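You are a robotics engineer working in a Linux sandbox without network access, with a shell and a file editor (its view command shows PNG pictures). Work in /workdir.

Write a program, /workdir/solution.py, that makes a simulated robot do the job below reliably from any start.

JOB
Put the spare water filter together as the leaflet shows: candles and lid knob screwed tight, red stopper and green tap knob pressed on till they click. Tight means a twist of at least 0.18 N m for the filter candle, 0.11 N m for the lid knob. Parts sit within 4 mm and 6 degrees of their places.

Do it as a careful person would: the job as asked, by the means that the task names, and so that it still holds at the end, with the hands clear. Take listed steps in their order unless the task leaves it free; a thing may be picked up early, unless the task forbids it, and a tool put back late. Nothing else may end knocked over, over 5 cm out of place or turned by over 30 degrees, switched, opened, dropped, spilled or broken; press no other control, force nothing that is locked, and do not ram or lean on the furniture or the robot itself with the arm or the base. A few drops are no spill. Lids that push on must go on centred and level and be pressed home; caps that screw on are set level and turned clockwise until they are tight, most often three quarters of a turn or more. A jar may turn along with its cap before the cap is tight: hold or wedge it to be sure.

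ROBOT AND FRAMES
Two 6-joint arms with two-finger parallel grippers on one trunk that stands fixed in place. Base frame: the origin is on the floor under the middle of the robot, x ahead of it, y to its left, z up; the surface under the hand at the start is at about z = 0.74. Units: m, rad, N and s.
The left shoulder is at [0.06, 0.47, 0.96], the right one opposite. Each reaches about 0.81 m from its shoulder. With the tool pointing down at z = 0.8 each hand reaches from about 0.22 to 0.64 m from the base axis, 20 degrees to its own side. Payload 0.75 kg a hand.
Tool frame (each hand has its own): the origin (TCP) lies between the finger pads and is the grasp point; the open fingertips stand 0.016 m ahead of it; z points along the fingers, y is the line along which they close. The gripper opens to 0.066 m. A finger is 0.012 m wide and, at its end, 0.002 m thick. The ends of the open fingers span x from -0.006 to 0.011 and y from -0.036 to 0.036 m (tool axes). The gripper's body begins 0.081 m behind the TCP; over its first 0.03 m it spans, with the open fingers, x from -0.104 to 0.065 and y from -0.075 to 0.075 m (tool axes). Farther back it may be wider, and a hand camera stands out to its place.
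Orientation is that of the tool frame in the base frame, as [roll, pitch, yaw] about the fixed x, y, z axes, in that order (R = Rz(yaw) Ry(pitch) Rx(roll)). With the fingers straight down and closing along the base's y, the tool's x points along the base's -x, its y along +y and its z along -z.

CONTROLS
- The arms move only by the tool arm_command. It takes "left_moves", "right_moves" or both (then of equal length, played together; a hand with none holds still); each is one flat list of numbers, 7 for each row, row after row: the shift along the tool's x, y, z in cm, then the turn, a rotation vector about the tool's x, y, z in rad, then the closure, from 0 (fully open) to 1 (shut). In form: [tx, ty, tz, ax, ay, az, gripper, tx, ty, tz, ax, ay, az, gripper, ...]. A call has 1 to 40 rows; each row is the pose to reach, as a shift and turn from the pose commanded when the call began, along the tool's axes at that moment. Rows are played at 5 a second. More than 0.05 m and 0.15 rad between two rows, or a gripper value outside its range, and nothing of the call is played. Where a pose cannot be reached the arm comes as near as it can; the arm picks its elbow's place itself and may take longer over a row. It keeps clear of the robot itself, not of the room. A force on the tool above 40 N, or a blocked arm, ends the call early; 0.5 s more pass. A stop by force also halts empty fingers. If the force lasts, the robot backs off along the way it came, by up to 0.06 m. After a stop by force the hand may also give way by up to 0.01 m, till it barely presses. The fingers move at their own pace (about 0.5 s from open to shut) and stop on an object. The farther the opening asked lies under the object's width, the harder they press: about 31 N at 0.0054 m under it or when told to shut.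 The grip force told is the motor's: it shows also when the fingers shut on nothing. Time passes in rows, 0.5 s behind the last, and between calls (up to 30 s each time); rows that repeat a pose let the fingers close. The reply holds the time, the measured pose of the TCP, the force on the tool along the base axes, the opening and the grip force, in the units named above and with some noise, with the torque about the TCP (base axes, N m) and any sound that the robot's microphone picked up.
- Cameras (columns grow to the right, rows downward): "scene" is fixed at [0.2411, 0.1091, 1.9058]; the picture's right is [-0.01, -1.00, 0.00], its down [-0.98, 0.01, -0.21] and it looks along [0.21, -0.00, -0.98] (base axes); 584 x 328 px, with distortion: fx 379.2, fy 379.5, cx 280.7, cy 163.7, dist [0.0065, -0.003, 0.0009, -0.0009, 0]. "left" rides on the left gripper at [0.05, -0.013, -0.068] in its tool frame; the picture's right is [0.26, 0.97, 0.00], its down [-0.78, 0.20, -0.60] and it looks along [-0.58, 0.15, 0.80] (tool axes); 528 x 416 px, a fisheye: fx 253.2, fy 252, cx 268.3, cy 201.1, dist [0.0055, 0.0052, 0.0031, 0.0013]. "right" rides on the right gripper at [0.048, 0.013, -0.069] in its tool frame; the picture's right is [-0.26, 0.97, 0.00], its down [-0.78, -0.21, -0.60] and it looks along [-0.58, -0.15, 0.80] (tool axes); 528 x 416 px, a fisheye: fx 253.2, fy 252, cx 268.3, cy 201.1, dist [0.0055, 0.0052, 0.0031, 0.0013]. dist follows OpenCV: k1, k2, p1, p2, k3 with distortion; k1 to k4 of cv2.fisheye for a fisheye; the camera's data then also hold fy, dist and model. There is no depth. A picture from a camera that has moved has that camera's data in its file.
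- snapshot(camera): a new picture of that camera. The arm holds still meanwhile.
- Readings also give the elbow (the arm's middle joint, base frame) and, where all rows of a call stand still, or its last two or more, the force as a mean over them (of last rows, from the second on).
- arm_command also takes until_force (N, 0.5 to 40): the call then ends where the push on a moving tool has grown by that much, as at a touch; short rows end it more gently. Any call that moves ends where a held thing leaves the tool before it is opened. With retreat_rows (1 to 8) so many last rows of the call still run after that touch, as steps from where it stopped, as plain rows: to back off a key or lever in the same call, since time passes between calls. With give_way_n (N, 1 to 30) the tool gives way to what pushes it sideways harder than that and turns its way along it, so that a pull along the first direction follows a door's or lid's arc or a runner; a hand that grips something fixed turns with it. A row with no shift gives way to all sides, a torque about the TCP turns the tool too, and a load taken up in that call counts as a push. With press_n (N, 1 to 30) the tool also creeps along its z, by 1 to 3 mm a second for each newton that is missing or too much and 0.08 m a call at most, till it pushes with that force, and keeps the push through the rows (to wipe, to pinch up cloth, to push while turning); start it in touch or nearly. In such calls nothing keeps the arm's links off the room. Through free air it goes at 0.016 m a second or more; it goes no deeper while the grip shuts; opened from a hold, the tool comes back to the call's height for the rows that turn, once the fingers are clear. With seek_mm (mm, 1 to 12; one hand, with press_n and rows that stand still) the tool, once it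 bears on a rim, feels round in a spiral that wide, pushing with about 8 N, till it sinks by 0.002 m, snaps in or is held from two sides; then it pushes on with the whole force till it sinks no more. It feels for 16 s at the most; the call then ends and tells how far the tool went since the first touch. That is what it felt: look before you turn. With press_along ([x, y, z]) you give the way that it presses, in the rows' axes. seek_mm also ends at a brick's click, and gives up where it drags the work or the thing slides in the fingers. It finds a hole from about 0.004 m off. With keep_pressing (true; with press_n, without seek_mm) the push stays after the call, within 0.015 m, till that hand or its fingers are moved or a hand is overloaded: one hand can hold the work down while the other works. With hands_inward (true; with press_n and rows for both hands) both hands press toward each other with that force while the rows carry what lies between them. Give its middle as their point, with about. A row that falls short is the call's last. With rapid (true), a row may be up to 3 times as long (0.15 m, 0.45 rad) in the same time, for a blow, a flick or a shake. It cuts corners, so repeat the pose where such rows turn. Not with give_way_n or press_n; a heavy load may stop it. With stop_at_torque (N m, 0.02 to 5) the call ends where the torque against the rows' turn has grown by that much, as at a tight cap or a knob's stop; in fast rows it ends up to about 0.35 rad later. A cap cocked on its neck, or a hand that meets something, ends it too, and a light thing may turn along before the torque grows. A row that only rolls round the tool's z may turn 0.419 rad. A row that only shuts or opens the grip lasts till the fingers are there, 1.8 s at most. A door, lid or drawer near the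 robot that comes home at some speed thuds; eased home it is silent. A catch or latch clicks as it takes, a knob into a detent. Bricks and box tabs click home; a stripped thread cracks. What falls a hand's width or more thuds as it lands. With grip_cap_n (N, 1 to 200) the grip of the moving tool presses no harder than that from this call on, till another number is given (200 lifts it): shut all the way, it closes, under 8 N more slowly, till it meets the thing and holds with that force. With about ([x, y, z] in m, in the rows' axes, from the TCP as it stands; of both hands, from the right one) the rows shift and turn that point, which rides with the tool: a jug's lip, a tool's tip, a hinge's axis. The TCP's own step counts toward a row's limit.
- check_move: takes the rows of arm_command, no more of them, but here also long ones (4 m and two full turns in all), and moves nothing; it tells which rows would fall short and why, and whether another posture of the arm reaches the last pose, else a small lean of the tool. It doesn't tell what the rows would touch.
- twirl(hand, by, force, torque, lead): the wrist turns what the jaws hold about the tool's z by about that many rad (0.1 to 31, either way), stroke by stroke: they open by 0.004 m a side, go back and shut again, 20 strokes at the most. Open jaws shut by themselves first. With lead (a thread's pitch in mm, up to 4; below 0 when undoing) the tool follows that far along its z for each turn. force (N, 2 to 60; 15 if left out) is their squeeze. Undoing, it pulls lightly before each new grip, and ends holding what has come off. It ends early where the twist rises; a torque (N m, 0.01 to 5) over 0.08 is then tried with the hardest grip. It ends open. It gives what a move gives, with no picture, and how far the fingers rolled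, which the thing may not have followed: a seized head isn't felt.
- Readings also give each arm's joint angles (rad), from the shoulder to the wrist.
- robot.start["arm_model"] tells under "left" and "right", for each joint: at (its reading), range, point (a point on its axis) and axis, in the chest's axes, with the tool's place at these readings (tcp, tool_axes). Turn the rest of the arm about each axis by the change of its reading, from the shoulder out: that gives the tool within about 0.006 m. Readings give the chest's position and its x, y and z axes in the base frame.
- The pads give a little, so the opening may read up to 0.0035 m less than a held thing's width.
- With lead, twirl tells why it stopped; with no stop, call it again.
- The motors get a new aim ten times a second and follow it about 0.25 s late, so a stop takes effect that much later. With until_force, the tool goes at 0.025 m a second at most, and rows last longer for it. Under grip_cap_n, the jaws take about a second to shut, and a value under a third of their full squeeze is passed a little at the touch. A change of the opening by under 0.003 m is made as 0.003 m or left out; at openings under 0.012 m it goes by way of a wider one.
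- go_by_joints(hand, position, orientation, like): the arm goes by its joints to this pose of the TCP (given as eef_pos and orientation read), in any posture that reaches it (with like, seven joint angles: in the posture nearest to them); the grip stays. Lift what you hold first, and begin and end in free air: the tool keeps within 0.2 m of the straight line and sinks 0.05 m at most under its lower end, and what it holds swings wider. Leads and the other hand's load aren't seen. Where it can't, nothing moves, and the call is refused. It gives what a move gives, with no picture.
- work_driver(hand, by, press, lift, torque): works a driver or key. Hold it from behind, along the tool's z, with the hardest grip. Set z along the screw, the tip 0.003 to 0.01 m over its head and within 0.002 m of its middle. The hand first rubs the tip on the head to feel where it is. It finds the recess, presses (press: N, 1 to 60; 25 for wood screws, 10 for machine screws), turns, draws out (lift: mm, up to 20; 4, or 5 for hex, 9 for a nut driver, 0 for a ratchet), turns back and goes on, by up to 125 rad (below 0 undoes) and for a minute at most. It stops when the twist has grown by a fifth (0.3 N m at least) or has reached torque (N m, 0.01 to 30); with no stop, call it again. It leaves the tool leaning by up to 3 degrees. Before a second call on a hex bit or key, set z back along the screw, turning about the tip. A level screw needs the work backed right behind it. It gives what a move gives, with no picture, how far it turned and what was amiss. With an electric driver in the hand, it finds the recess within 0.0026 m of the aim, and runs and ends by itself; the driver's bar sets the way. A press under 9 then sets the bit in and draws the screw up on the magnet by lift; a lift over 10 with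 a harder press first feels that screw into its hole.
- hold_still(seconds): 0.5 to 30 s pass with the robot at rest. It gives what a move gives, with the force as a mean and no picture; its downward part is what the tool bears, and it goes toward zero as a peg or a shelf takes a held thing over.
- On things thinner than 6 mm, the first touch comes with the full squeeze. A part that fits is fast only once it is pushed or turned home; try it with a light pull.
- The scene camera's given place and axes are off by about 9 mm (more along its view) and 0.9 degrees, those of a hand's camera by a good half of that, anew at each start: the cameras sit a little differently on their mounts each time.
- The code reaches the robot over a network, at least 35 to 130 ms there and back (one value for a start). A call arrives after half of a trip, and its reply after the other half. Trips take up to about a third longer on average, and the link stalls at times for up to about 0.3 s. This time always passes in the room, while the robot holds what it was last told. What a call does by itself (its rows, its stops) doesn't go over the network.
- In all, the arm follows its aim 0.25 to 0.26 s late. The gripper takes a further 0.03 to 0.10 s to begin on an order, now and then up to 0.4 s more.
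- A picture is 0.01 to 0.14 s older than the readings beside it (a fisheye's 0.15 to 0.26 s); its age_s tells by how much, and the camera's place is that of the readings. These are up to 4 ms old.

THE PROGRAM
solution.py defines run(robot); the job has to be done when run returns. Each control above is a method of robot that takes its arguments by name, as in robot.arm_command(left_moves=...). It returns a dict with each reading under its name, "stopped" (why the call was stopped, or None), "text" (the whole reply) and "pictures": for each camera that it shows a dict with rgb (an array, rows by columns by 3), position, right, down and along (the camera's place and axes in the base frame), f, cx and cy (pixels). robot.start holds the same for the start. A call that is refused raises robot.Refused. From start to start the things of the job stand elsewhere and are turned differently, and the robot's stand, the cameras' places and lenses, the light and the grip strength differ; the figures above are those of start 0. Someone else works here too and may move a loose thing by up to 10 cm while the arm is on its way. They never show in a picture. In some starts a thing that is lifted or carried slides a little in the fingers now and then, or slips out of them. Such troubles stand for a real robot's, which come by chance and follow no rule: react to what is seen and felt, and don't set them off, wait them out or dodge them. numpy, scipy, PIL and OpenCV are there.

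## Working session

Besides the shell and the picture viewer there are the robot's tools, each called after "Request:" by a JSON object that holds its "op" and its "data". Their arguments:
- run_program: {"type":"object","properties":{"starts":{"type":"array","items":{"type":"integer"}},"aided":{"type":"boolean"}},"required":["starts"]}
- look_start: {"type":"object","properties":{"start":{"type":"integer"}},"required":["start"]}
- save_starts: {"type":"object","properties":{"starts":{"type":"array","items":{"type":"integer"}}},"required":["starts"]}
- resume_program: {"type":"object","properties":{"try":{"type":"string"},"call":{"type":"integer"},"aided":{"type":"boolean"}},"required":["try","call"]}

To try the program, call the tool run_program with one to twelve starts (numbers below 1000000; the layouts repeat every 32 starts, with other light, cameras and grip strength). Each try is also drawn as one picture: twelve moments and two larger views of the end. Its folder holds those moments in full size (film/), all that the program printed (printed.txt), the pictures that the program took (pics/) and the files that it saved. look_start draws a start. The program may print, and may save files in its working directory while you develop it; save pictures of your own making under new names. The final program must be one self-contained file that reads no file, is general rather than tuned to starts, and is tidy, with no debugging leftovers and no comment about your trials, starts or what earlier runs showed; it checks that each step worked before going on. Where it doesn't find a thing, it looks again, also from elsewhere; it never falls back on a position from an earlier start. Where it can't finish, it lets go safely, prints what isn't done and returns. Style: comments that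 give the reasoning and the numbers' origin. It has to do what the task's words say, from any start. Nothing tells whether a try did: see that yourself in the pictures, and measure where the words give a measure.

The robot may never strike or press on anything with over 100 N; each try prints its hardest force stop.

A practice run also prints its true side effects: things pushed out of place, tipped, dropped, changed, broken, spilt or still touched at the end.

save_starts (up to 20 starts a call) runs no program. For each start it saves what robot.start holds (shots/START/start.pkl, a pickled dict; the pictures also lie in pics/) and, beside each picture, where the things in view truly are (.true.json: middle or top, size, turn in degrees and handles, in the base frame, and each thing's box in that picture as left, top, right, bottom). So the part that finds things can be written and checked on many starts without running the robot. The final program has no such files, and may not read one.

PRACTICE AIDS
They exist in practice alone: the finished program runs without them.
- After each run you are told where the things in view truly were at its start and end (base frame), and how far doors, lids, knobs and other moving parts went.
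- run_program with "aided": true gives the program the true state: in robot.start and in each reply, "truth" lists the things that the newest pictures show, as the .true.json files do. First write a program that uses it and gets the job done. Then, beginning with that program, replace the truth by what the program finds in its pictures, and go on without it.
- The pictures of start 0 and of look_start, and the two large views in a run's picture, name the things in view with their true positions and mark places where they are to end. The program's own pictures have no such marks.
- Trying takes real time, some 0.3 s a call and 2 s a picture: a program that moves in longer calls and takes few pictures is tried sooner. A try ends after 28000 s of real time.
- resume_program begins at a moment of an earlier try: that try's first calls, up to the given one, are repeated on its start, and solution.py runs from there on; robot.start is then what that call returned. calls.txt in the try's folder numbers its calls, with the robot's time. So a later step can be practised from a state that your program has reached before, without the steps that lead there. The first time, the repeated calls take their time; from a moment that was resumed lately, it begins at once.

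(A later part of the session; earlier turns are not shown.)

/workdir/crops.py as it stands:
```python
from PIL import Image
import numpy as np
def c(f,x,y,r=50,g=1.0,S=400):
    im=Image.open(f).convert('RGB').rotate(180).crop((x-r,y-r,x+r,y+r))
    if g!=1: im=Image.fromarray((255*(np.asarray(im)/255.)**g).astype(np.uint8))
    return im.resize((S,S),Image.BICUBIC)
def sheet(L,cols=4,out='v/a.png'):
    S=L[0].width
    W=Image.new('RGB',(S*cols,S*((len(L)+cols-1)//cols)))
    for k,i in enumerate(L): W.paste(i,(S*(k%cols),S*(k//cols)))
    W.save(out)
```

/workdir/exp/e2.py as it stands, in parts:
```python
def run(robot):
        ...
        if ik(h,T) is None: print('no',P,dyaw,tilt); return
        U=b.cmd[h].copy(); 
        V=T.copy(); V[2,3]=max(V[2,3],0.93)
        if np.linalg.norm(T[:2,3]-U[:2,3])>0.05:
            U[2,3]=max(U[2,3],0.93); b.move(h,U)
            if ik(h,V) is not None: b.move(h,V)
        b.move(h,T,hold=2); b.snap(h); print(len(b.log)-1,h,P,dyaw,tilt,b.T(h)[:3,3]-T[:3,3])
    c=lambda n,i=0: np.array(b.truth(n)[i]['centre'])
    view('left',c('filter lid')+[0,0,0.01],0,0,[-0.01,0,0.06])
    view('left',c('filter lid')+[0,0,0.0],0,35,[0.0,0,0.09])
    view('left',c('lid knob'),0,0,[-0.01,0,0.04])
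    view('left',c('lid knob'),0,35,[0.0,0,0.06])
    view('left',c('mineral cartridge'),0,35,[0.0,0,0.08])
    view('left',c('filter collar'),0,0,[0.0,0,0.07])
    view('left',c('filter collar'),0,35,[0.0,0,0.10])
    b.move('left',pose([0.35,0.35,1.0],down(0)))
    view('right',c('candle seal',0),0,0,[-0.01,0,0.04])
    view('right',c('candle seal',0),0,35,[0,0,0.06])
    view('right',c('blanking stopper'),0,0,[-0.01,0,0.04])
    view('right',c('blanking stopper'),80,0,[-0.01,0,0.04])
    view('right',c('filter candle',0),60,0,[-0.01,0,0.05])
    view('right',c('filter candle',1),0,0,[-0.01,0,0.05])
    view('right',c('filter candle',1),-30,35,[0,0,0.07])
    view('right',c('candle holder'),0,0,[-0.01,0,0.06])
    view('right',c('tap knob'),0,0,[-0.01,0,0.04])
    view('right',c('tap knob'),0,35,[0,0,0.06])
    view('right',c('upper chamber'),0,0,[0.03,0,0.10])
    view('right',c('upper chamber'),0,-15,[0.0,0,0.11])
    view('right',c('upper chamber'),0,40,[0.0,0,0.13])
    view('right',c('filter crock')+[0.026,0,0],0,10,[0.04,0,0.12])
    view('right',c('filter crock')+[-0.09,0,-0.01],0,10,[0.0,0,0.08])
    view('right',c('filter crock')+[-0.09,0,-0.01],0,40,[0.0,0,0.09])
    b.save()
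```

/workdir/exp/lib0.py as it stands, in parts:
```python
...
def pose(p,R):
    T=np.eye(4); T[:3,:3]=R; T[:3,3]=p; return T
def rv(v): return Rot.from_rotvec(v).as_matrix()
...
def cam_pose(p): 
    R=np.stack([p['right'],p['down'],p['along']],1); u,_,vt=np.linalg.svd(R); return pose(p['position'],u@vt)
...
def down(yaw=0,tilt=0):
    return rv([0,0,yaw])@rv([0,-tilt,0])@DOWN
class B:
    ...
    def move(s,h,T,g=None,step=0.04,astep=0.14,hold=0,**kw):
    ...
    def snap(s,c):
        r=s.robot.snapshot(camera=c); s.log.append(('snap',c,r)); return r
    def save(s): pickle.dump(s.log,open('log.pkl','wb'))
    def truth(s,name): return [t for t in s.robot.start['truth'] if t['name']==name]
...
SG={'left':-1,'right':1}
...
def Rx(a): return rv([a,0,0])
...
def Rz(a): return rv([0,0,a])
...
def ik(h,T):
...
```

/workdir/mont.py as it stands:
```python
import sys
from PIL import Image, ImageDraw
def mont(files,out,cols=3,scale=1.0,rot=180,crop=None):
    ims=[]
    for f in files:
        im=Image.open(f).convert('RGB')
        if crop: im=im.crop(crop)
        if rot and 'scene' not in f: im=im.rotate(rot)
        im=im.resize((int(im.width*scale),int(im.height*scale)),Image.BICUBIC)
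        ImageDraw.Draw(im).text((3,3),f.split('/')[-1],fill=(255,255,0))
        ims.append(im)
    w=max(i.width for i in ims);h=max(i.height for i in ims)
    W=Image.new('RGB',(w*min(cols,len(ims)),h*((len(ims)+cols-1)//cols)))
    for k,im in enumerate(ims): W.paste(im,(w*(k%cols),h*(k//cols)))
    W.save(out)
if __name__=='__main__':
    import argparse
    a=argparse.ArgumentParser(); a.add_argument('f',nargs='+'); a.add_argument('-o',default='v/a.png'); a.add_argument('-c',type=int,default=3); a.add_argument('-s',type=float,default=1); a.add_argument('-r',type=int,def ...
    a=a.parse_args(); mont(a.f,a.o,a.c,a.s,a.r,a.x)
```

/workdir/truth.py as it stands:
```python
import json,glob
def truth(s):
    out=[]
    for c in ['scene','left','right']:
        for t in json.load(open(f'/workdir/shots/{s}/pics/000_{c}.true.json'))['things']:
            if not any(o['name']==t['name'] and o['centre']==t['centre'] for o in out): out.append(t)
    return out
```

View /workdir/v/a.png

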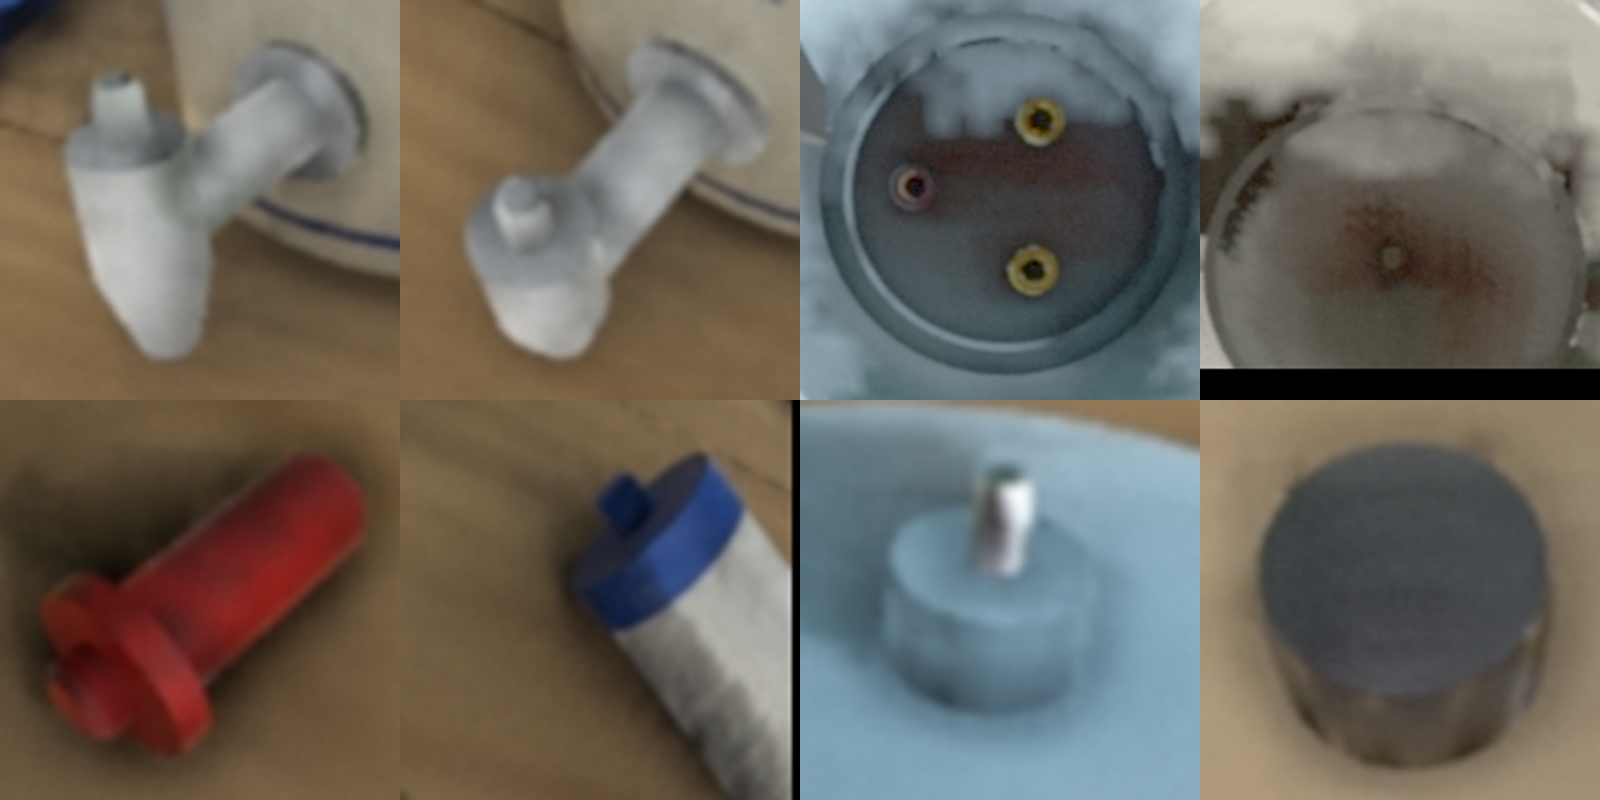

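```bash
cd /workdir
python3 -c "
from PIL import Image
W=Image.new('RGB',(264*6,208*4))
for k,s in enumerate(range(8,32)):
    W.paste(Image.open(f'shots/{s}/pics/000_right.png').rotate(180).resize((264,208),Image.LANCZOS),(264*(k%6),208*(k//6)))
W.save('v/a.png')
"
```

```text
(no output)
```

View /workdir/v/a.png

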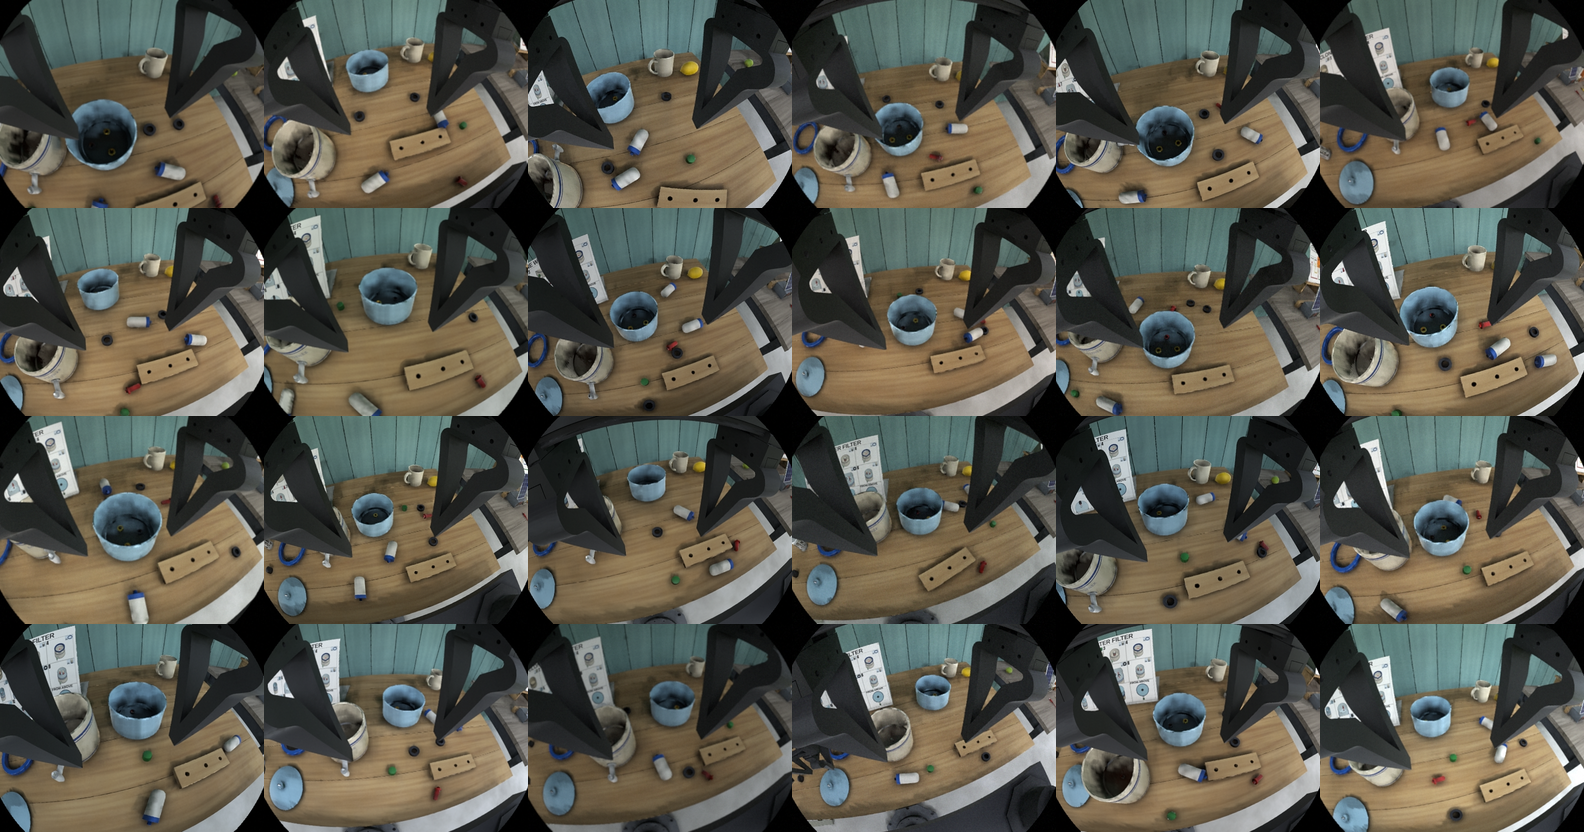

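```bash
cd /workdir; cat > exp/col.py <<'E'
exec(open('exp/lib0.py').read())
import json
from PIL import Image
import collections
# colour statistics from the start pictures: scatter of log chroma relative to the wood
def ft(rgb):
    l=np.log(cv2.GaussianBlur(rgb.astype(np.float32),(0,0),0.8)+6); return np.dstack([l[...,0]-l[...,1],l[...,2]-l[...,1],l.mean(2)])
for s in range(0,32,2):
    d=pickle.load(open(f'shots/{s}/start.pkl','rb'))
    o=[]
    for c in ('left','right','scene'):
        F=ft(d['pictures'][c]['rgb']); m=(F[...,0]-F[...,1]>0.35)&(F[...,2]>3.8)
        k=(F[...,2]<3.9)&(F[...,2]>3)&(abs(F[...,0]-F[...,1])<0.25)
        o.append(f"{np.median(F[m],0).round(2)} {np.median(F[k],0).round(2)}")
    print(s,*o,sep=' | ')
L=pickle.load(open('runs/005_start8/log.pkl','rb'))
for e in L:
    if e[0]=='snap':
        F=ft(e[2]['pictures'][e[1]]['rgb']); m=(F[...,0]-F[...,1]>0.35)&(F[...,2]>3.8); print(e[1],np.median(F[m],0).round(2),end=' ')
out=[]
for i in (4,22,43,57):
    e=L[i]; F=ft(e[2]['pictures'][e[1]]['rgb'])[::-1,::-1]
    out.append(np.hstack([np.clip(128+F[...,0]*200,0,255),np.clip(128+F[...,1]*200,0,255),np.clip((F[...,2]-2.5)*85,0,255)]))
cv2.imwrite('v/a.png',cv2.resize(np.vstack(out).astype(np.uint8),None,fx=0.6,fy=0.6,interpolation=cv2.INTER_AREA))
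E
python3 exp/col.py
```

```text
0 | [ 0.17 -0.31  4.82] [-0.05 -0.04  3.68] | [ 0.16 -0.31  4.69] [-0.06 -0.03  3.55] | [ 0.21 -0.33  4.67] [0.01 0.01 3.67]
2 | [ 0.2  -0.31  4.74] [-0.   -0.03  3.74] | [ 0.16 -0.29  4.75] [-0.05 -0.01  3.67] | [ 0.23 -0.34  4.56] [0.04 0.01 3.65]
4 | [ 0.18 -0.3   4.61] [-0.04 -0.01  3.68] | [ 0.17 -0.3   4.61] [-0.06 -0.01  3.63] | [ 0.19 -0.3   4.57] [-0.01  0.06  3.7 ]
6 | [ 0.16 -0.32  4.65] [-0.06 -0.03  3.66] | [ 0.18 -0.32  4.77] [-0.04 -0.05  3.76] | [ 0.15 -0.31  4.51] [-0.07  0.07  3.74]
8 | [ 0.17 -0.31  4.63] [-0.05 -0.02  3.69] | [ 0.17 -0.31  4.57] [-0.05 -0.02  3.62] | [ 0.18 -0.3   4.54] [-0.02  0.05  3.67]
10 | [ 0.18 -0.3   4.45] [-0.04 -0.01  3.48] | [ 0.16 -0.28  4.67] [-0.08 -0.    3.58] | [ 0.21 -0.34  4.59] [0.01 0.01 3.73]
12 | [ 0.15 -0.3   4.57] [-0.07 -0.03  3.69] | [ 0.17 -0.31  4.65] [-0.06 -0.04  3.57] | [ 0.17 -0.3   4.53] [-0.04  0.07  3.76]
14 | [ 0.16 -0.3   4.49] [-0.06 -0.01  3.51] | [ 0.18 -0.32  4.75] [-0.04 -0.04  3.64] | [ 0.18 -0.33  4.55] [-0.02  0.03  3.62]
16 | [ 0.16 -0.28  4.69] [-0.07  0.    3.75] | [ 0.16 -0.3   4.5 ] [-0.06 -0.    3.56] | [ 0.17 -0.32  4.54] [-0.05  0.06  3.77]
18 | [ 0.18 -0.31  4.57] [-0.04 -0.02  3.63] | [ 0.17 -0.32  4.66] [-0.07 -0.03  3.54] | [ 0.16 -0.31  4.58] [-0.04  0.05  3.76]
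20 | [ 0.18 -0.3   4.57] [-0.04 -0.01  3.63] | [ 0.16 -0.32  4.76] [-0.07 -0.04  3.66] | [ 0.16 -0.3   4.61] [-0.04  0.05  3.61]
22 | [ 0.14 -0.3   4.77] [-0.08 -0.02  3.7 ] | [ 0.16 -0.3   4.62] [-0.06 -0.01  3.58] | [ 0.18 -0.32  4.52] [-0.04  0.02  3.64]
24 | [ 0.12 -0.27  4.65] [-0.11  0.02  3.64] | [ 0.14 -0.28  4.63] [-0.09  0.    3.45] | [ 0.2  -0.33  4.61] [-0.    0.03  3.75]
26 | [ 0.16 -0.31  4.57] [-0.06 -0.02  3.55] | [ 0.14 -0.28  4.66] [-0.09  0.02  3.63] | [ 0.19 -0.33  4.58] [-0.01  0.03  3.67]
28 | [ 0.17 -0.3   4.72] [-0.04 -0.02  3.7 ] | [ 0.16 -0.3   4.42] [-0.06  0.01  3.48] | [ 0.17 -0.31  4.57] [-0.03  0.05  3.69]
30 | [ 0.16 -0.25  4.25] [-0.07  0.06  3.37] | [ 0.17 -0.29  4.69] [-0.05 -0.01  3.62] | [ 0.17 -0.31  4.63] [-0.03  0.04  3.67]
left [ 0.18 -0.32  4.57] left [ 0.17 -0.31  4.65] left [ 0.18 -0.32  4.73] left [ 0.17 -0.3   4.8 ] left [ 0.17 -0.3   4.68] left [ 0.17 -0.3   4.64] right [ 0.17 -0.31  4.75] right [ 0.17 -0.31  4.57] right [ 0.17 -0.31  4.71] right [ 0.18 -0.32  4.59] right [ 0.18 -0.32  4.54] right [ 0.18 -0.31  4.66] right [ 0.17 -0.31  4.62] right [ 0.18 -0.32  4.57] right [ 0.16 -0.32  4.52] right [ 0.16 -0.31  4.54] right [ 0.17 -0.31  4.66] right [ 0.15 -0.32  4.36] right [ 0.18 -0.32  4.64] right [ 0.18 -0.32  4.68] 
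```

View /workdir/v/a.png

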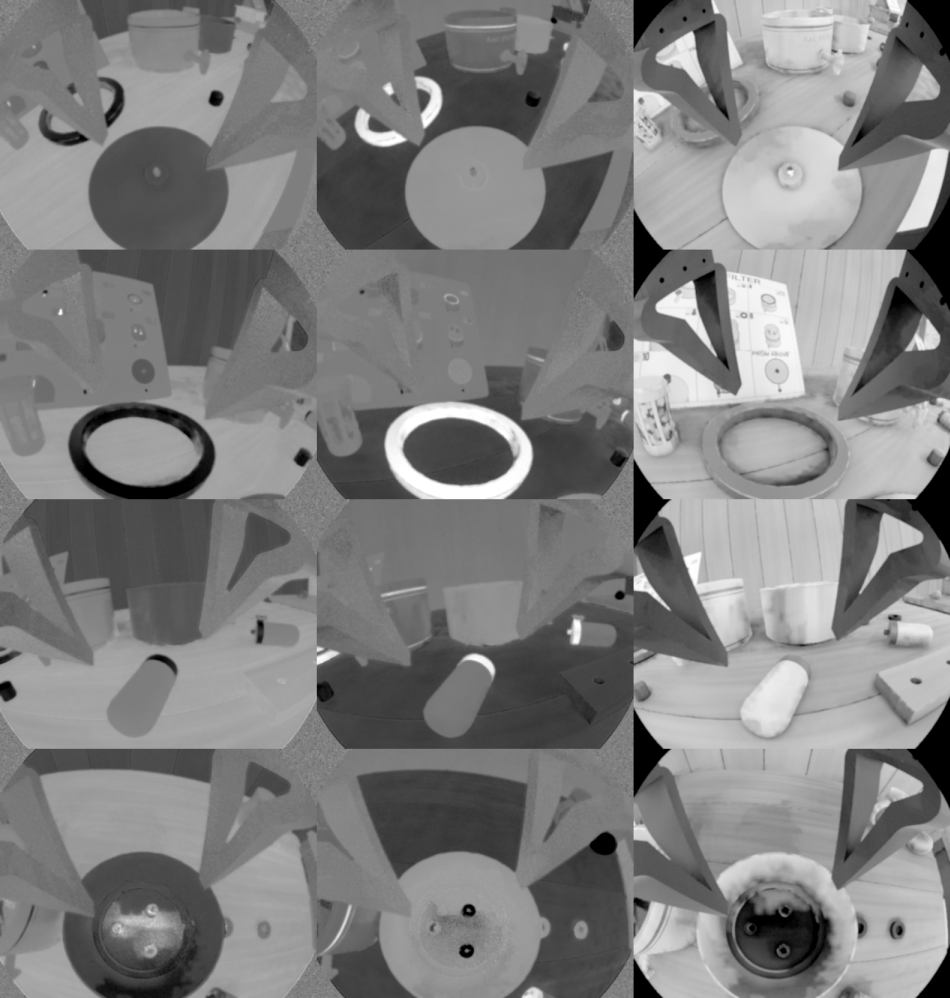

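```bash
cd /workdir; cat > exp/vis0.py <<'E'
from scipy.optimize import least_squares
def inv(T):
    U=np.eye(4); U[:3,:3]=T[:3,:3].T; U[:3,3]=-T[:3,:3].T@T[:3,3]; return U
def app(T,P): return np.asarray(P)@T[:3,:3].T+T[:3,3]
def delta(x): return pose(x[:3],rv(x[3:6]))
def undelta(T): return np.r_[T[:3,3],Rot.from_matrix(T[:3,:3]).as_rotvec()]
class View:
    def __init__(s,p):
        s.p=p; s.rgb=cv2.GaussianBlur(p['rgb'].astype(np.float32),(0,0),0.7); s.C=cam_pose(p)
        l=np.log(s.rgb+6); s.u=l[...,0]-l[...,1]; s.v=l[...,2]-l[...,1]; s.l=l.mean(2)
        m=(s.u-s.v>0.35)&(s.l>3.8)&(s.u>0.05)&(s.u<0.35)
        if m.sum()>3000: s.u=s.u-(np.median(s.u[m])-0.17); s.v=s.v-(np.median(s.v[m])+0.31); s.l=s.l-(np.median(s.l[m])-4.62)
        s.cache={}; s.mask=None
    def project(s,P):
        p=s.p; k=p['dist']; r=np.hypot(P[...,0],P[...,1])+1e-12; t=np.arctan2(r,P[...,2]); t2=t*t
        d=t*(1+t2*(k[0]+t2*(k[1]+t2*(k[2]+t2*k[3]))))/r
        return np.stack([p['f']*d*P[...,0]+p['cx'],p['fy']*d*P[...,1]+p['cy']],-1)
    def rays(s,px):
        p=s.p; k=p['dist']; px=np.asarray(px,float); x=(px[...,0]-p['cx'])/p['f']; y=(px[...,1]-p['cy'])/p['fy']; d=np.hypot(x,y)+1e-12; t=d
        for _ in range(6): t2=t*t; t=d/(1+t2*(k[0]+t2*(k[1]+t2*(k[2]+t2*k[3]))))
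        return np.stack([np.sin(t)*x/d,np.sin(t)*y/d,np.cos(t)],-1)
    def like(s,c):
        if c not in s.cache:
            u,v,l=s.u,s.v,s.l
            sg=lambda x: np.clip(0.5+0.5*x,0,1)
            mn=lambda *a: np.minimum.reduce(a)
            s.cache[c]={
             'sky':lambda: mn(sg((v-0.0)/0.06),sg((-u-0.08)/0.05),sg((0.45-v)/0.08),sg((l-3.9)/0.2)),
             'blue':lambda: sg((v-0.25)/0.2),
             'cream':lambda: mn(sg((v+0.21)/0.06),sg((l-4.1)/0.2),sg((u+0.12)/0.05)),
             'white':lambda: mn(sg((v+0.17)/0.08),sg((l-4.1)/0.2),sg((u+0.12)/0.05)),
             'candle':lambda: np.maximum(s.like('white'),s.like('blue')),
             'black':lambda: mn(sg((4.15-l)/0.2),sg((v+0.26)/0.08)),
             'red':lambda: sg((u-0.5)/0.2),
             'green':lambda: mn(sg((-u-0.15)/0.2),sg((-v-0.2)/0.1)),
            }[c]().astype(np.float32)
        return s.cache[c]
def blocked(prof,P,c,eps=0.0012):
    D=c-P; L=np.linalg.norm(D,axis=1); D=D/L[:,None]; hit=np.zeros(len(P),bool)
    with np.errstate(all='ignore'):
      for (r0,z0),(r1,z1) in zip(prof[:-1],prof[1:]):
        if abs(z1-z0)<1e-9:
            t=(z0-P[:,2])/D[:,2]; r=np.hypot(*(P[:,:2]+t[:,None]*D[:,:2]).T)
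            hit|=(t>eps)&(t<L)&(r>min(r0,r1))&(r<max(r0,r1))
        else:
            k=(r1-r0)/(z1-z0); e=r0+k*(P[:,2]-z0)
            a=D[:,0]**2+D[:,1]**2-(k*D[:,2])**2; b=P[:,0]*D[:,0]+P[:,1]*D[:,1]-e*k*D[:,2]; cc=P[:,0]**2+P[:,1]**2-e*e
            q=np.sqrt(b*b-a*cc)
            for t in ((-b-q)/a,(-b+q)/a):
                z=P[:,2]+t*D[:,2]; hit|=(t>eps)&(t<L)&(z>min(z0,z1))&(z<max(z0,z1))
    return hit
def outline(prof,c,gap):
    """points, outward normals (perpendicular to the ray), vertex index, fraction; c = eye in the part's frame"""
    prof=np.asarray(prof,float); d=np.diff(prof,axis=0); n=np.c_[d[:,1],-d[:,0]]/np.linalg.norm(d,axis=1)[:,None]
    closed=np.allclose(prof[0],prof[-1]); P=[];N=[];I=[]
    for i in range(0 if closed else 1,len(prof)-1):
        r,z=prof[i]
        if r<=0 or d[i-1,0]*d[i,1]-d[i-1,1]*d[i,0]<=0: continue
        a=np.linspace(0,2*np.pi,int(np.clip(2*np.pi*r/gap,12,120)),endpoint=False); e=np.c_[np.cos(a),np.sin(a),0*a]
        p=e*r+[0,0,z]; w=c-p; n0=e*n[i-1,0]+[0,0,n[i-1,1]]; n1=e*n[i,0]+[0,0,n[i,1]]
        k=((n0*w).sum(1)>0)!=((n1*w).sum(1)>0)
        m=np.cross(np.c_[-e[:,1],e[:,0],0*a],w); m/=np.linalg.norm(m,axis=1)[:,None]; m*=np.sign((m*(n0+n1)).sum(1))[:,None]
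        P.append(p[k]);N.append(m[k]);I.append(np.full(k.sum(),float(i)))
    rho=np.hypot(c[0],c[1])+1e-9; az=np.arctan2(c[1],c[0])
    for i in range(len(d)):
        if n[i,0]<0.1: continue
        co=(prof[i,0]-n[i,1]*(c[2]-prof[i,1])/n[i,0])/rho
        if abs(co)>=1: continue
        m=max(1,int(np.linalg.norm(d[i])/gap)); f=(np.arange(m)+0.5)/m
        for a in (az+np.arccos(co),az-np.arccos(co)):
            e=np.array([np.cos(a),np.sin(a),0]); rz=prof[i]+f[:,None]*d[i]
            P.append(rz[:,:1]*e+rz[:,1:]*[0,0,1]); N.append(np.tile(e*n[i,0]+[0,0,n[i,1]],(m,1))); I.append(i+f)
    P,N,I=np.vstack(P),np.vstack(N),np.concatenate(I)
    k=~blocked(prof,P+N*0.0006,c)
    return P[k],N[k],I[k]
def sample(img,px): return cv2.remap(img,px[...,0].astype(np.float32),px[...,1].astype(np.float32),cv2.INTER_LINEAR,borderMode=cv2.BORDER_REPLICATE)
def edges(V,Pc,Nc,colour,R):
    """for camera-frame outline points: measured pixel, image normal, ok"""
    px=V.project(Pc); w=Pc/np.linalg.norm(Pc,axis=1)[:,None]
    t=V.project(Pc+np.cross(w,Nc)*1e-4)-px; n=np.c_[t[:,1],-t[:,0]]; n/=np.linalg.norm(n,axis=1)[:,None]
    n*=np.sign(((V.project(Pc+Nc*1e-4)-px)*n).sum(1))[:,None]
    s=np.arange(-R-4,R+4.01,0.5); G=px[:,None]+s[None,:,None]*n[:,None]
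    L=sample(V.like(colour),G); cs=np.cumsum(np.c_[np.zeros(len(L)),L],1); j=np.arange(8,len(s)-8)
    step=((cs[:,j]-cs[:,j-6])-(cs[:,j+7]-cs[:,j+1]))/6
    b=np.argmax(step*(1-0.3*(s[j]/R)**2),1); rows=np.arange(len(L)); ok=step[rows,b]>0.45; b=j[b]
    C=sample(V.rgb,G)[rows[:,None],b[:,None]+np.arange(-8,9)]
    dirn=C[:,2:5].mean(1)-C[:,12:15].mean(1); f=(C*dirn[:,None]).sum(2); g=np.maximum(f[:,:-2]-f[:,2:],0)[:,2:-2]
    g=np.maximum(g-0.5*g.max(1,keepdims=True),0); off=(g*np.arange(-5,6)).sum(1)/(g.sum(1)+1e-6)*0.5
    q=px+(s[b]+off)[:,None]*n
    h,wd=V.l.shape; ok&=(q[:,0]>4)&(q[:,0]<wd-5)&(q[:,1]>4)&(q[:,1]<h-5)&(np.hypot(*(q-[V.p['cx'],V.p['cy']]).T)<270)
    if V.mask is not None: ok&=(sample(V.mask,q[None])[0]<0.01)&(sample(V.mask,px[None])[0]<0.5)
    return q,n,ok
mm=lambda *a: np.array(a,float)/1000
PROF={
 'filter crock':(mm((0,0),(76,0),(78,3),(78,120),(0,120)),'cream'),
 'upper chamber':(mm((0,0),(60,0),(60,10),(72,10),(75,95),(0,95)),'sky'),
 'filter lid':(mm((0,0),(70,0),(70,8),(77,8),(77,12),(13,18),(13,34),(0,34)),'sky'),
 'filter collar':(mm((62,0),(70,0),(70,8),(81,8),(81,20),(62,20),(62,0)),'blue'),
 'mineral cartridge':(mm((0,0),(22,0),(22,76),(0,76)),'white'),
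 'candle seal':(mm((10,0),(18,0),(18,10),(10,10),(10,0)),'black'),
 'tap knob':(mm((0,0),(12,0),(12,20),(0,20)),'green'),
 'lid knob':(mm((0,0),(16,0),(16,22),(0,22)),'black'),
}
def true_pose(t):
    T=pose([t['centre'][0],t['centre'][1],t['foot_top_z'][0]],Rz(np.radians(t['yaw'])))
    if t['name']=='filter crock': T[:3,3]+=T[:3,1]*0.026
    return T
def world_edges(V,C,things,R,gap=0.004):
    out=[]
    for k,(name,T) in enumerate(things):
        prof,col=PROF[name]; c=app(inv(T),C[:3,3]); P,N,I=outline(prof,c,max(gap*np.linalg.norm(c)/0.2,0.002)); Pw=app(T,P); Nw=N@T[:3,:3].T
        vis=np.ones(len(P),bool)
        for k2,(n2,T2) in enumerate(things):
            if k2!=k: vis&=~blocked(PROF[n2][0],app(inv(T2),Pw),app(inv(T2),C[:3,3]))
        Pc=app(inv(C),Pw); vis&=Pc[:,2]/np.linalg.norm(Pc,axis=1)>0.4
        if vis.sum()<3: continue
        q,n,ok=edges(V,Pc[vis],(Nw@C[:3,:3])[vis],col,R)
        out.append(dict(k=k,name=name,P=P[vis],Pw=Pw[vis],I=I[vis],q=q,n=n,ok=ok))
    return out
def fit_camera(V,things,C,Rs=(25,15,8,4,3)):
    C0=C.copy()
    for R in Rs:
        E=world_edges(V,C,things,R)
        P,q,n=[np.vstack([e[a][e['ok']] for e in E]) for a in ('Pw','q','n')]
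        f=lambda x: np.r_[((V.project(app(inv(C@delta(x)),P))-q)*n).sum(1),undelta(inv(C0)@C@delta(x))/[.01,.01,.01,.05,.05,.05]*0.3]
        r=least_squares(f,np.zeros(6),loss='cauchy',f_scale=max(0.7,R/5),x_scale=0.01); C=C@delta(r.x)
    return C,E,r
def draw(V,C,E,S=2):
    im=cv2.resize(V.p['rgb'],None,fx=S,fy=S,interpolation=cv2.INTER_CUBIC)
    for e in E:
        for a,b,o in zip(V.project(app(inv(C),e['Pw'])),e['q'],e['ok']):
            cv2.circle(im,tuple(np.round((a*S+(S-1)/2)*8).astype(int)),6,(255,0,0),-1,cv2.LINE_AA,3)
            if o: cv2.circle(im,tuple(np.round((b*S+(S-1)/2)*8).astype(int)),6,(0,255,0),-1,cv2.LINE_AA,3)
    return im[::-1,::-1]
def sheet(ims,cols,out='v/a.png',f=1):
    while len(ims)%cols: ims=ims+[ims[0]*0]
    W=np.vstack([np.hstack(ims[i:i+cols]) for i in range(0,len(ims),cols)])
    if f!=1: W=cv2.resize(W,None,fx=f,fy=f,interpolation=cv2.INTER_AREA)
    cv2.imwrite(out,W[...,::-1])
E
cat > exp/t1.py <<'E'
exec(open('exp/lib0.py').read()); exec(open('exp/vis0.py').read())
L=pickle.load(open('runs/005_start8/log.pkl','rb'))
things=[(t['name'],true_pose(t)) for t in L[0][1]['truth'] if t['name'] in PROF]
ims=[]
for i,e in enumerate(L):
    if e[0]!='snap': continue
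    V=View(e[2]['pictures'][e[1]]); C,E,r=fit_camera(V,things,V.C)
    print(i,e[1],(C[:3,3]-V.C[:3,3])*1000,np.degrees(Rot.from_matrix(C[:3,:3]@V.C[:3,:3].T).as_rotvec()).round(1),len(r.fun),np.median(abs(r.fun)).round(2))
    if i in (4,6,22,51,61,69): ims.append(draw(V,C,E))
sheet(ims,3,f=0.6)
E
python3 exp/t1.py
```

```text
4 left [-0.8181 -7.2562 -0.8887] [ 0.5 -2.9 -0.9] 375 0.55
6 left [-3.2108 -7.7944  2.8629] [-0.8 -1.1 -1.7] 375 0.61
10 left [ 0.0306 -6.4966  3.9681] [ 2.5 -0.7 -1.1] 102 0.55
14 left [ -3.5895 -15.7726   4.8421] [ 1.9 -1.1  0.2] 207 0.96
18 left [-0.7272 -6.9993 -1.733 ] [ 1.2 -2.8 -0. ] 170 0.28
22 left [-2.9754 -9.6782  2.4873] [ 0.2 -1.2 -1.4] 266 0.83
27 right [ 2.3767 -4.6579 -7.4541] [-0.5  2.4  1. ] 110 0.27
31 right [ 181.9728 -146.7161 -110.0473] [  7.2 -13.5  47.3] 37 0.52
33 right [11.4004  1.4787 -9.4004] [-0.1  2.4  2.1] 175 0.77
37 right [ 9.1912  1.6298 -2.5138] [-2.1  3.7  1.4] 186 0.5
41 right [  7.0589 -13.6486 -11.8114] [-2.6  0.5  2.3] 192 0.69
43 right [ 18.6573 -10.5905  -3.728 ] [-2.  -1.2  1. ] 198 0.47
47 right [ 4.225  -3.6116 -2.3252] [-1.8  3.5  1.4] 127 0.36
51 right [11.7129 -7.8111 -7.1774] [-2.8  1.1  1.3] 315 0.9
55 right [ 8.2087 -4.7932 -7.8645] [-2.7  2.8  0.8] 132 0.32
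57 right [ 4.9176 -4.7228 -7.2273] [-2.7  2.4  0.4] 132 0.24
61 right [12.7813 -0.4518 -5.6377] [-2.1  3.1  1.1] 199 0.36
65 right [ 7.9117 -4.8423 -6.3087] [-3.2  1.6  0.1] 142 0.29
69 right [10.1289 -6.0608 -6.2448] [-3.3  1.2  1.3] 272 0.57
71 right [ 8.938  -3.0928 -7.6981] [-2.8  1.5  1.8] 294 0.76
```

View /workdir/v/a.png

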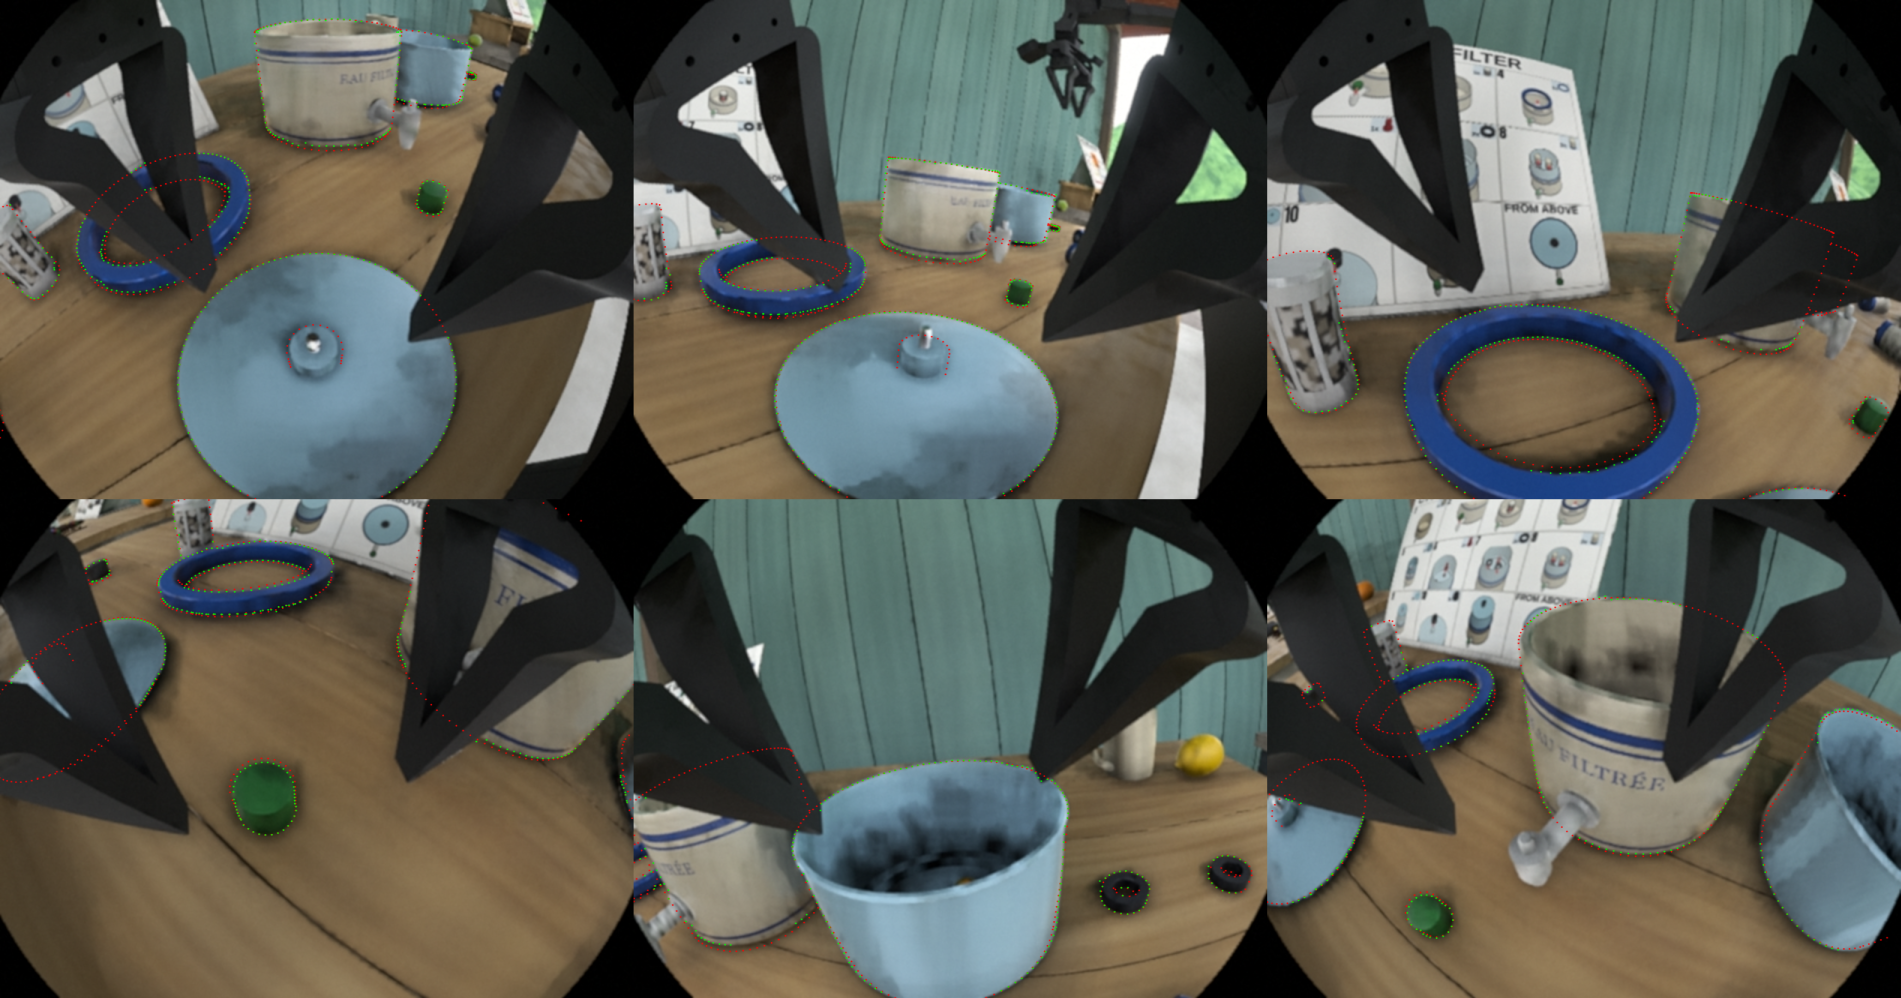

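```bash
cd /workdir; cat > exp/e3.py <<'E'
def run(robot):
    b=B(robot); rng=np.random.default_rng(1); t0=time.time()
    c=lambda n,i=0: np.array(b.truth(n)[i]['centre'])
    def path_ok(h,A,T):
        D=np.linalg.inv(A)@T; t=D[:3,3]; a=Rot.from_matrix(D[:3,:3]).as_rotvec(); q0=None
        for f in np.linspace(0,1,20):
            q=ik(h,A@pose(t*f,rv(a*f)))
            if q is None or q[2]<0.3 or q[4]<0.3 or (q0 is not None and abs(q-q0).max()>0.5): return False
            q0=q
        return True
    park={'left':pose([0.3,0.5,1.05],down(0)),'right':pose([0.3,-0.5,1.05],down(0))}
    for h,o,P in (('left','right',(c('filter lid')+c('filter collar')+c('filter crock'))/3),('right','left',(c('upper chamber')+c('filter crock'))/2-[0.04,0,0])):
        b.move(o,park[o]); n=0
        while n<22:
            R=down(-SG[h]*-0.6+rng.uniform(-1.7,1.7),rng.uniform(-0.5,0.7))@Rx(rng.uniform(-0.4,0.4))
            Rc=R@b.X[h][:3,:3]; C=pose(P+np.r_[rng.normal(0,0.03,2),0]-Rc[:,2]*rng.uniform(0.25,0.45),Rc); T=C@np.linalg.inv(b.X[h])
            if T[2,3]<0.93 or T[0,3]>0.55 or T[0,3]<0.2 or not path_ok(h,b.cmd[h],T): continue
            b.move(h,T,hold=2); b.snap(h); n+=1
            if n in (5,12):
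                for v in ([0.015,0,0,0,0,0],[-0.015,0,0,0,0,0],[0,0.015,0,0,0,0],[0,-0.015,0,0,0,0],[0,0,0,0,0,0.15],[0,0,0,0,0,-0.15]):
                    b.move(h,T@pose(v[:3],rv(v[3:]))); b.move(h,T,hold=2); b.snap(h)
    print(time.time()-t0)
    # fingers against the table, and seen from the other hand
    b.move('right',pose([0.33,-0.12,0.95],down(0.9)))
    for g in (0,0.3,0.6,1.0): b.move('right',b.cmd['right'],g=g,hold=4); b.snap('right')
    b.move('left',pose([0.33,0.10,0.93],down(-1.57,0.9)),hold=2); b.snap('left')
    for yaw,g in ((1.57,0),(0.8,0),(0,0),(0,1),(1.57,1)):
        b.move('right',pose([0.33,-0.06,0.93],down(yaw)),g=g,hold=4); b.snap('left'); b.snap('right')
    b.save()
E
cat exp/lib0.py exp/e3.py > solution.py
```

```text
(no output)
```

Request:
{"op": "run_program", "data": {"starts": [8,4,27], "aided": true}}

```text
start 8: the program ran to its end; ended at 220 s after 188 calls; force stops 0; side effects: none; picture: runs/006_start8/film.png
truly, at the start (base frame, m): filter crock middle [0.509, -0.121, 0.8], turned -94.0 degrees; mineral cartridge middle [0.535, 0.242, 0.778], turned -12.0 degrees; filter collar middle [0.503, 0.108, 0.75], turned -90.0 degrees; upper chamber middle [0.526, -0.309, 0.787], turned 3.0 degrees; filter lid middle [0.32, 0.092, 0.762], turned 87.0 degrees; candle seal middle [0.53, -0.534, 0.745], turned 127.0 degrees; candle seal middle [0.537, -0.438, 0.745], turned -96.0 degrees; tap knob middle [0.357, -0.072, 0.75], turned -53.0 degrees; blanking stopper middle [0.263, -0.562, 0.749], turned 63.0 degrees; lid knob middle [0.425, 0.329, 0.751], turned -36.0 degrees; filter candle middle [0.407, -0.45, 0.757], turned 154.0 degrees; filter candle middle [0.347, -0.257, 0.757], turned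 69.0 degrees; candle holder middle [0.32, -0.435, 0.748], turned -90.0 degrees; water filter leaflet middle [0.709, 0.201, 0.873], turned -87.0 degrees; mug middle [0.77, -0.52, 0.787], turned 110.0 degrees
truly, at the end (base frame, m): filter crock middle [0.509, -0.121, 0.8], turned -94.0 degrees; mineral cartridge middle [0.535, 0.242, 0.778], turned -12.0 degrees; filter collar middle [0.503, 0.108, 0.75], turned -90.0 degrees; upper chamber middle [0.526, -0.309, 0.787], turned 3.0 degrees; filter lid middle [0.32, 0.092, 0.762], turned 87.0 degrees; candle seal middle [0.53, -0.534, 0.745], turned 127.0 degrees; candle seal middle [0.537, -0.438, 0.745], turned -96.0 degrees; tap knob middle [0.357, -0.072, 0.75], turned -53.0 degrees; blanking stopper middle [0.263, -0.562, 0.749], turned 63.0 degrees; lid knob middle [0.425, 0.329, 0.751], turned -36.0 degrees; filter candle middle [0.407, -0.45, 0.757], turned 154.0 degrees; filter candle middle [0.347, -0.257, 0.757], turned 69.0 degrees; water filter leaflet middle [0.709, 0.201, 0.873], turned -87.0 degrees; candle holder middle [0.32, -0.435, 0.748], turned -90.0 degrees
233.69042658805847

start 4: the program ran to its end; ended at 208 s after 188 calls; force stops 0; side effects: none; picture: runs/006_start4/film.png
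truly, at the start (base frame, m): filter crock middle [0.523, 0.016, 0.8], turned -96.0 degrees; mineral cartridge middle [0.335, 0.333, 0.778], turned -25.0 degrees; filter collar middle [0.517, 0.238, 0.75], turned -87.0 degrees; upper chamber middle [0.49, -0.2, 0.787], turned -90.0 degrees; filter lid middle [0.293, 0.175, 0.762], turned -85.0 degrees; candle seal middle [0.406, -0.329, 0.745], turned 34.0 degrees; candle seal middle [0.507, -0.315, 0.745], turned -115.0 degrees; tap knob middle [0.345, -0.076, 0.75], turned -133.0 degrees; blanking stopper middle [0.568, -0.375, 0.749], turned 173.0 degrees; lid knob middle [0.533, 0.394, 0.751], turned 8.0 degrees; filter candle middle [0.29, -0.186, 0.757], turned 10.0 degrees; filter candle middle [0.476, -0.439, 0.757], turned -172.0 degrees; candle holder middle [0.32, -0.335, 0.748], turned -90.0 degrees
truly, at the end (base frame, m): filter crock middle [0.523, 0.016, 0.8], turned -96.0 degrees; mineral cartridge middle [0.335, 0.333, 0.778], turned -25.0 degrees; filter collar middle [0.517, 0.238, 0.75], turned -87.0 degrees; upper chamber middle [0.49, -0.2, 0.787], turned -90.0 degrees; filter lid middle [0.293, 0.175, 0.762], turned -85.0 degrees; candle seal middle [0.406, -0.329, 0.745], turned 34.0 degrees; candle seal middle [0.507, -0.315, 0.745], turned -115.0 degrees; tap knob middle [0.345, -0.076, 0.75], turned -133.0 degrees; blanking stopper middle [0.568, -0.375, 0.749], turned 173.0 degrees; lid knob middle [0.533, 0.394, 0.751], turned 8.0 degrees; filter candle middle [0.29, -0.186, 0.757], turned 10.0 degrees; filter candle middle [0.476, -0.439, 0.757], turned -172.0 degrees; candle holder middle [0.32, -0.335, 0.748], turned -90.0 degrees; water filter leaflet middle [0.762, 0.177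, 0.873], turned -92.0 degrees
223.42384719848633

start 27: the program ran to its end; ended at 230 s after 188 calls; force stops 0; side effects: none; picture: runs/006_start27/film.png
truly, at the start (base frame, m): filter crock middle [0.488, -0.037, 0.8], turned -87.0 degrees; mineral cartridge middle [0.443, 0.358, 0.778], turned -137.0 degrees; filter collar middle [0.556, 0.173, 0.75], turned -89.0 degrees; upper chamber middle [0.625, -0.251, 0.787], turned -179.0 degrees; filter lid middle [0.356, 0.193, 0.762], turned -96.0 degrees; candle seal middle [0.475, -0.369, 0.745], turned 120.0 degrees; candle seal middle [0.452, -0.259, 0.745], turned -127.0 degrees; tap knob middle [0.394, -0.175, 0.75], turned 65.0 degrees; blanking stopper middle [0.298, -0.294, 0.749], turned -145.0 degrees; lid knob middle [0.631, 0.388, 0.751], turned 24.0 degrees; filter candle middle [0.542, -0.467, 0.757], turned -61.0 degrees; filter candle middle [0.584, -0.373, 0.757], turned 123.0 degrees; candle holder middle [0.37, -0.385, 0.748], turned -90.0 degrees
truly, at the end (base frame, m): filter crock middle [0.488, -0.037, 0.8], turned -87.0 degrees; mineral cartridge middle [0.443, 0.358, 0.778], turned -137.0 degrees; filter collar middle [0.556, 0.173, 0.75], turned -89.0 degrees; upper chamber middle [0.625, -0.251, 0.787], turned -179.0 degrees; filter lid middle [0.356, 0.193, 0.762], turned -96.0 degrees; candle seal middle [0.475, -0.369, 0.745], turned 120.0 degrees; candle seal middle [0.452, -0.259, 0.745], turned -127.0 degrees; tap knob middle [0.394, -0.175, 0.75], turned 65.0 degrees; blanking stopper middle [0.298, -0.294, 0.749], turned -145.0 degrees; lid knob middle [0.631, 0.388, 0.751], turned 24.0 degrees; filter candle middle [0.542, -0.467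, 0.757], turned -61.0 degrees; filter candle middle [0.584, -0.373, 0.757], turned 123.0 degrees; candle holder middle [0.37, -0.385, 0.748], turned -90.0 degrees
237.99093651771545
```

```bash
cd /workdir; F=($(ls runs/006_start8/pics/*.png | tail -15)); python3 mont.py ${F[0]} ${F[2]} ${F[3]} ${F[5]} ${F[7]} ${F[9]} ${F[11]} ${F[13]} ${F[14]} -o v/a.png
```

```text
(no output)
```

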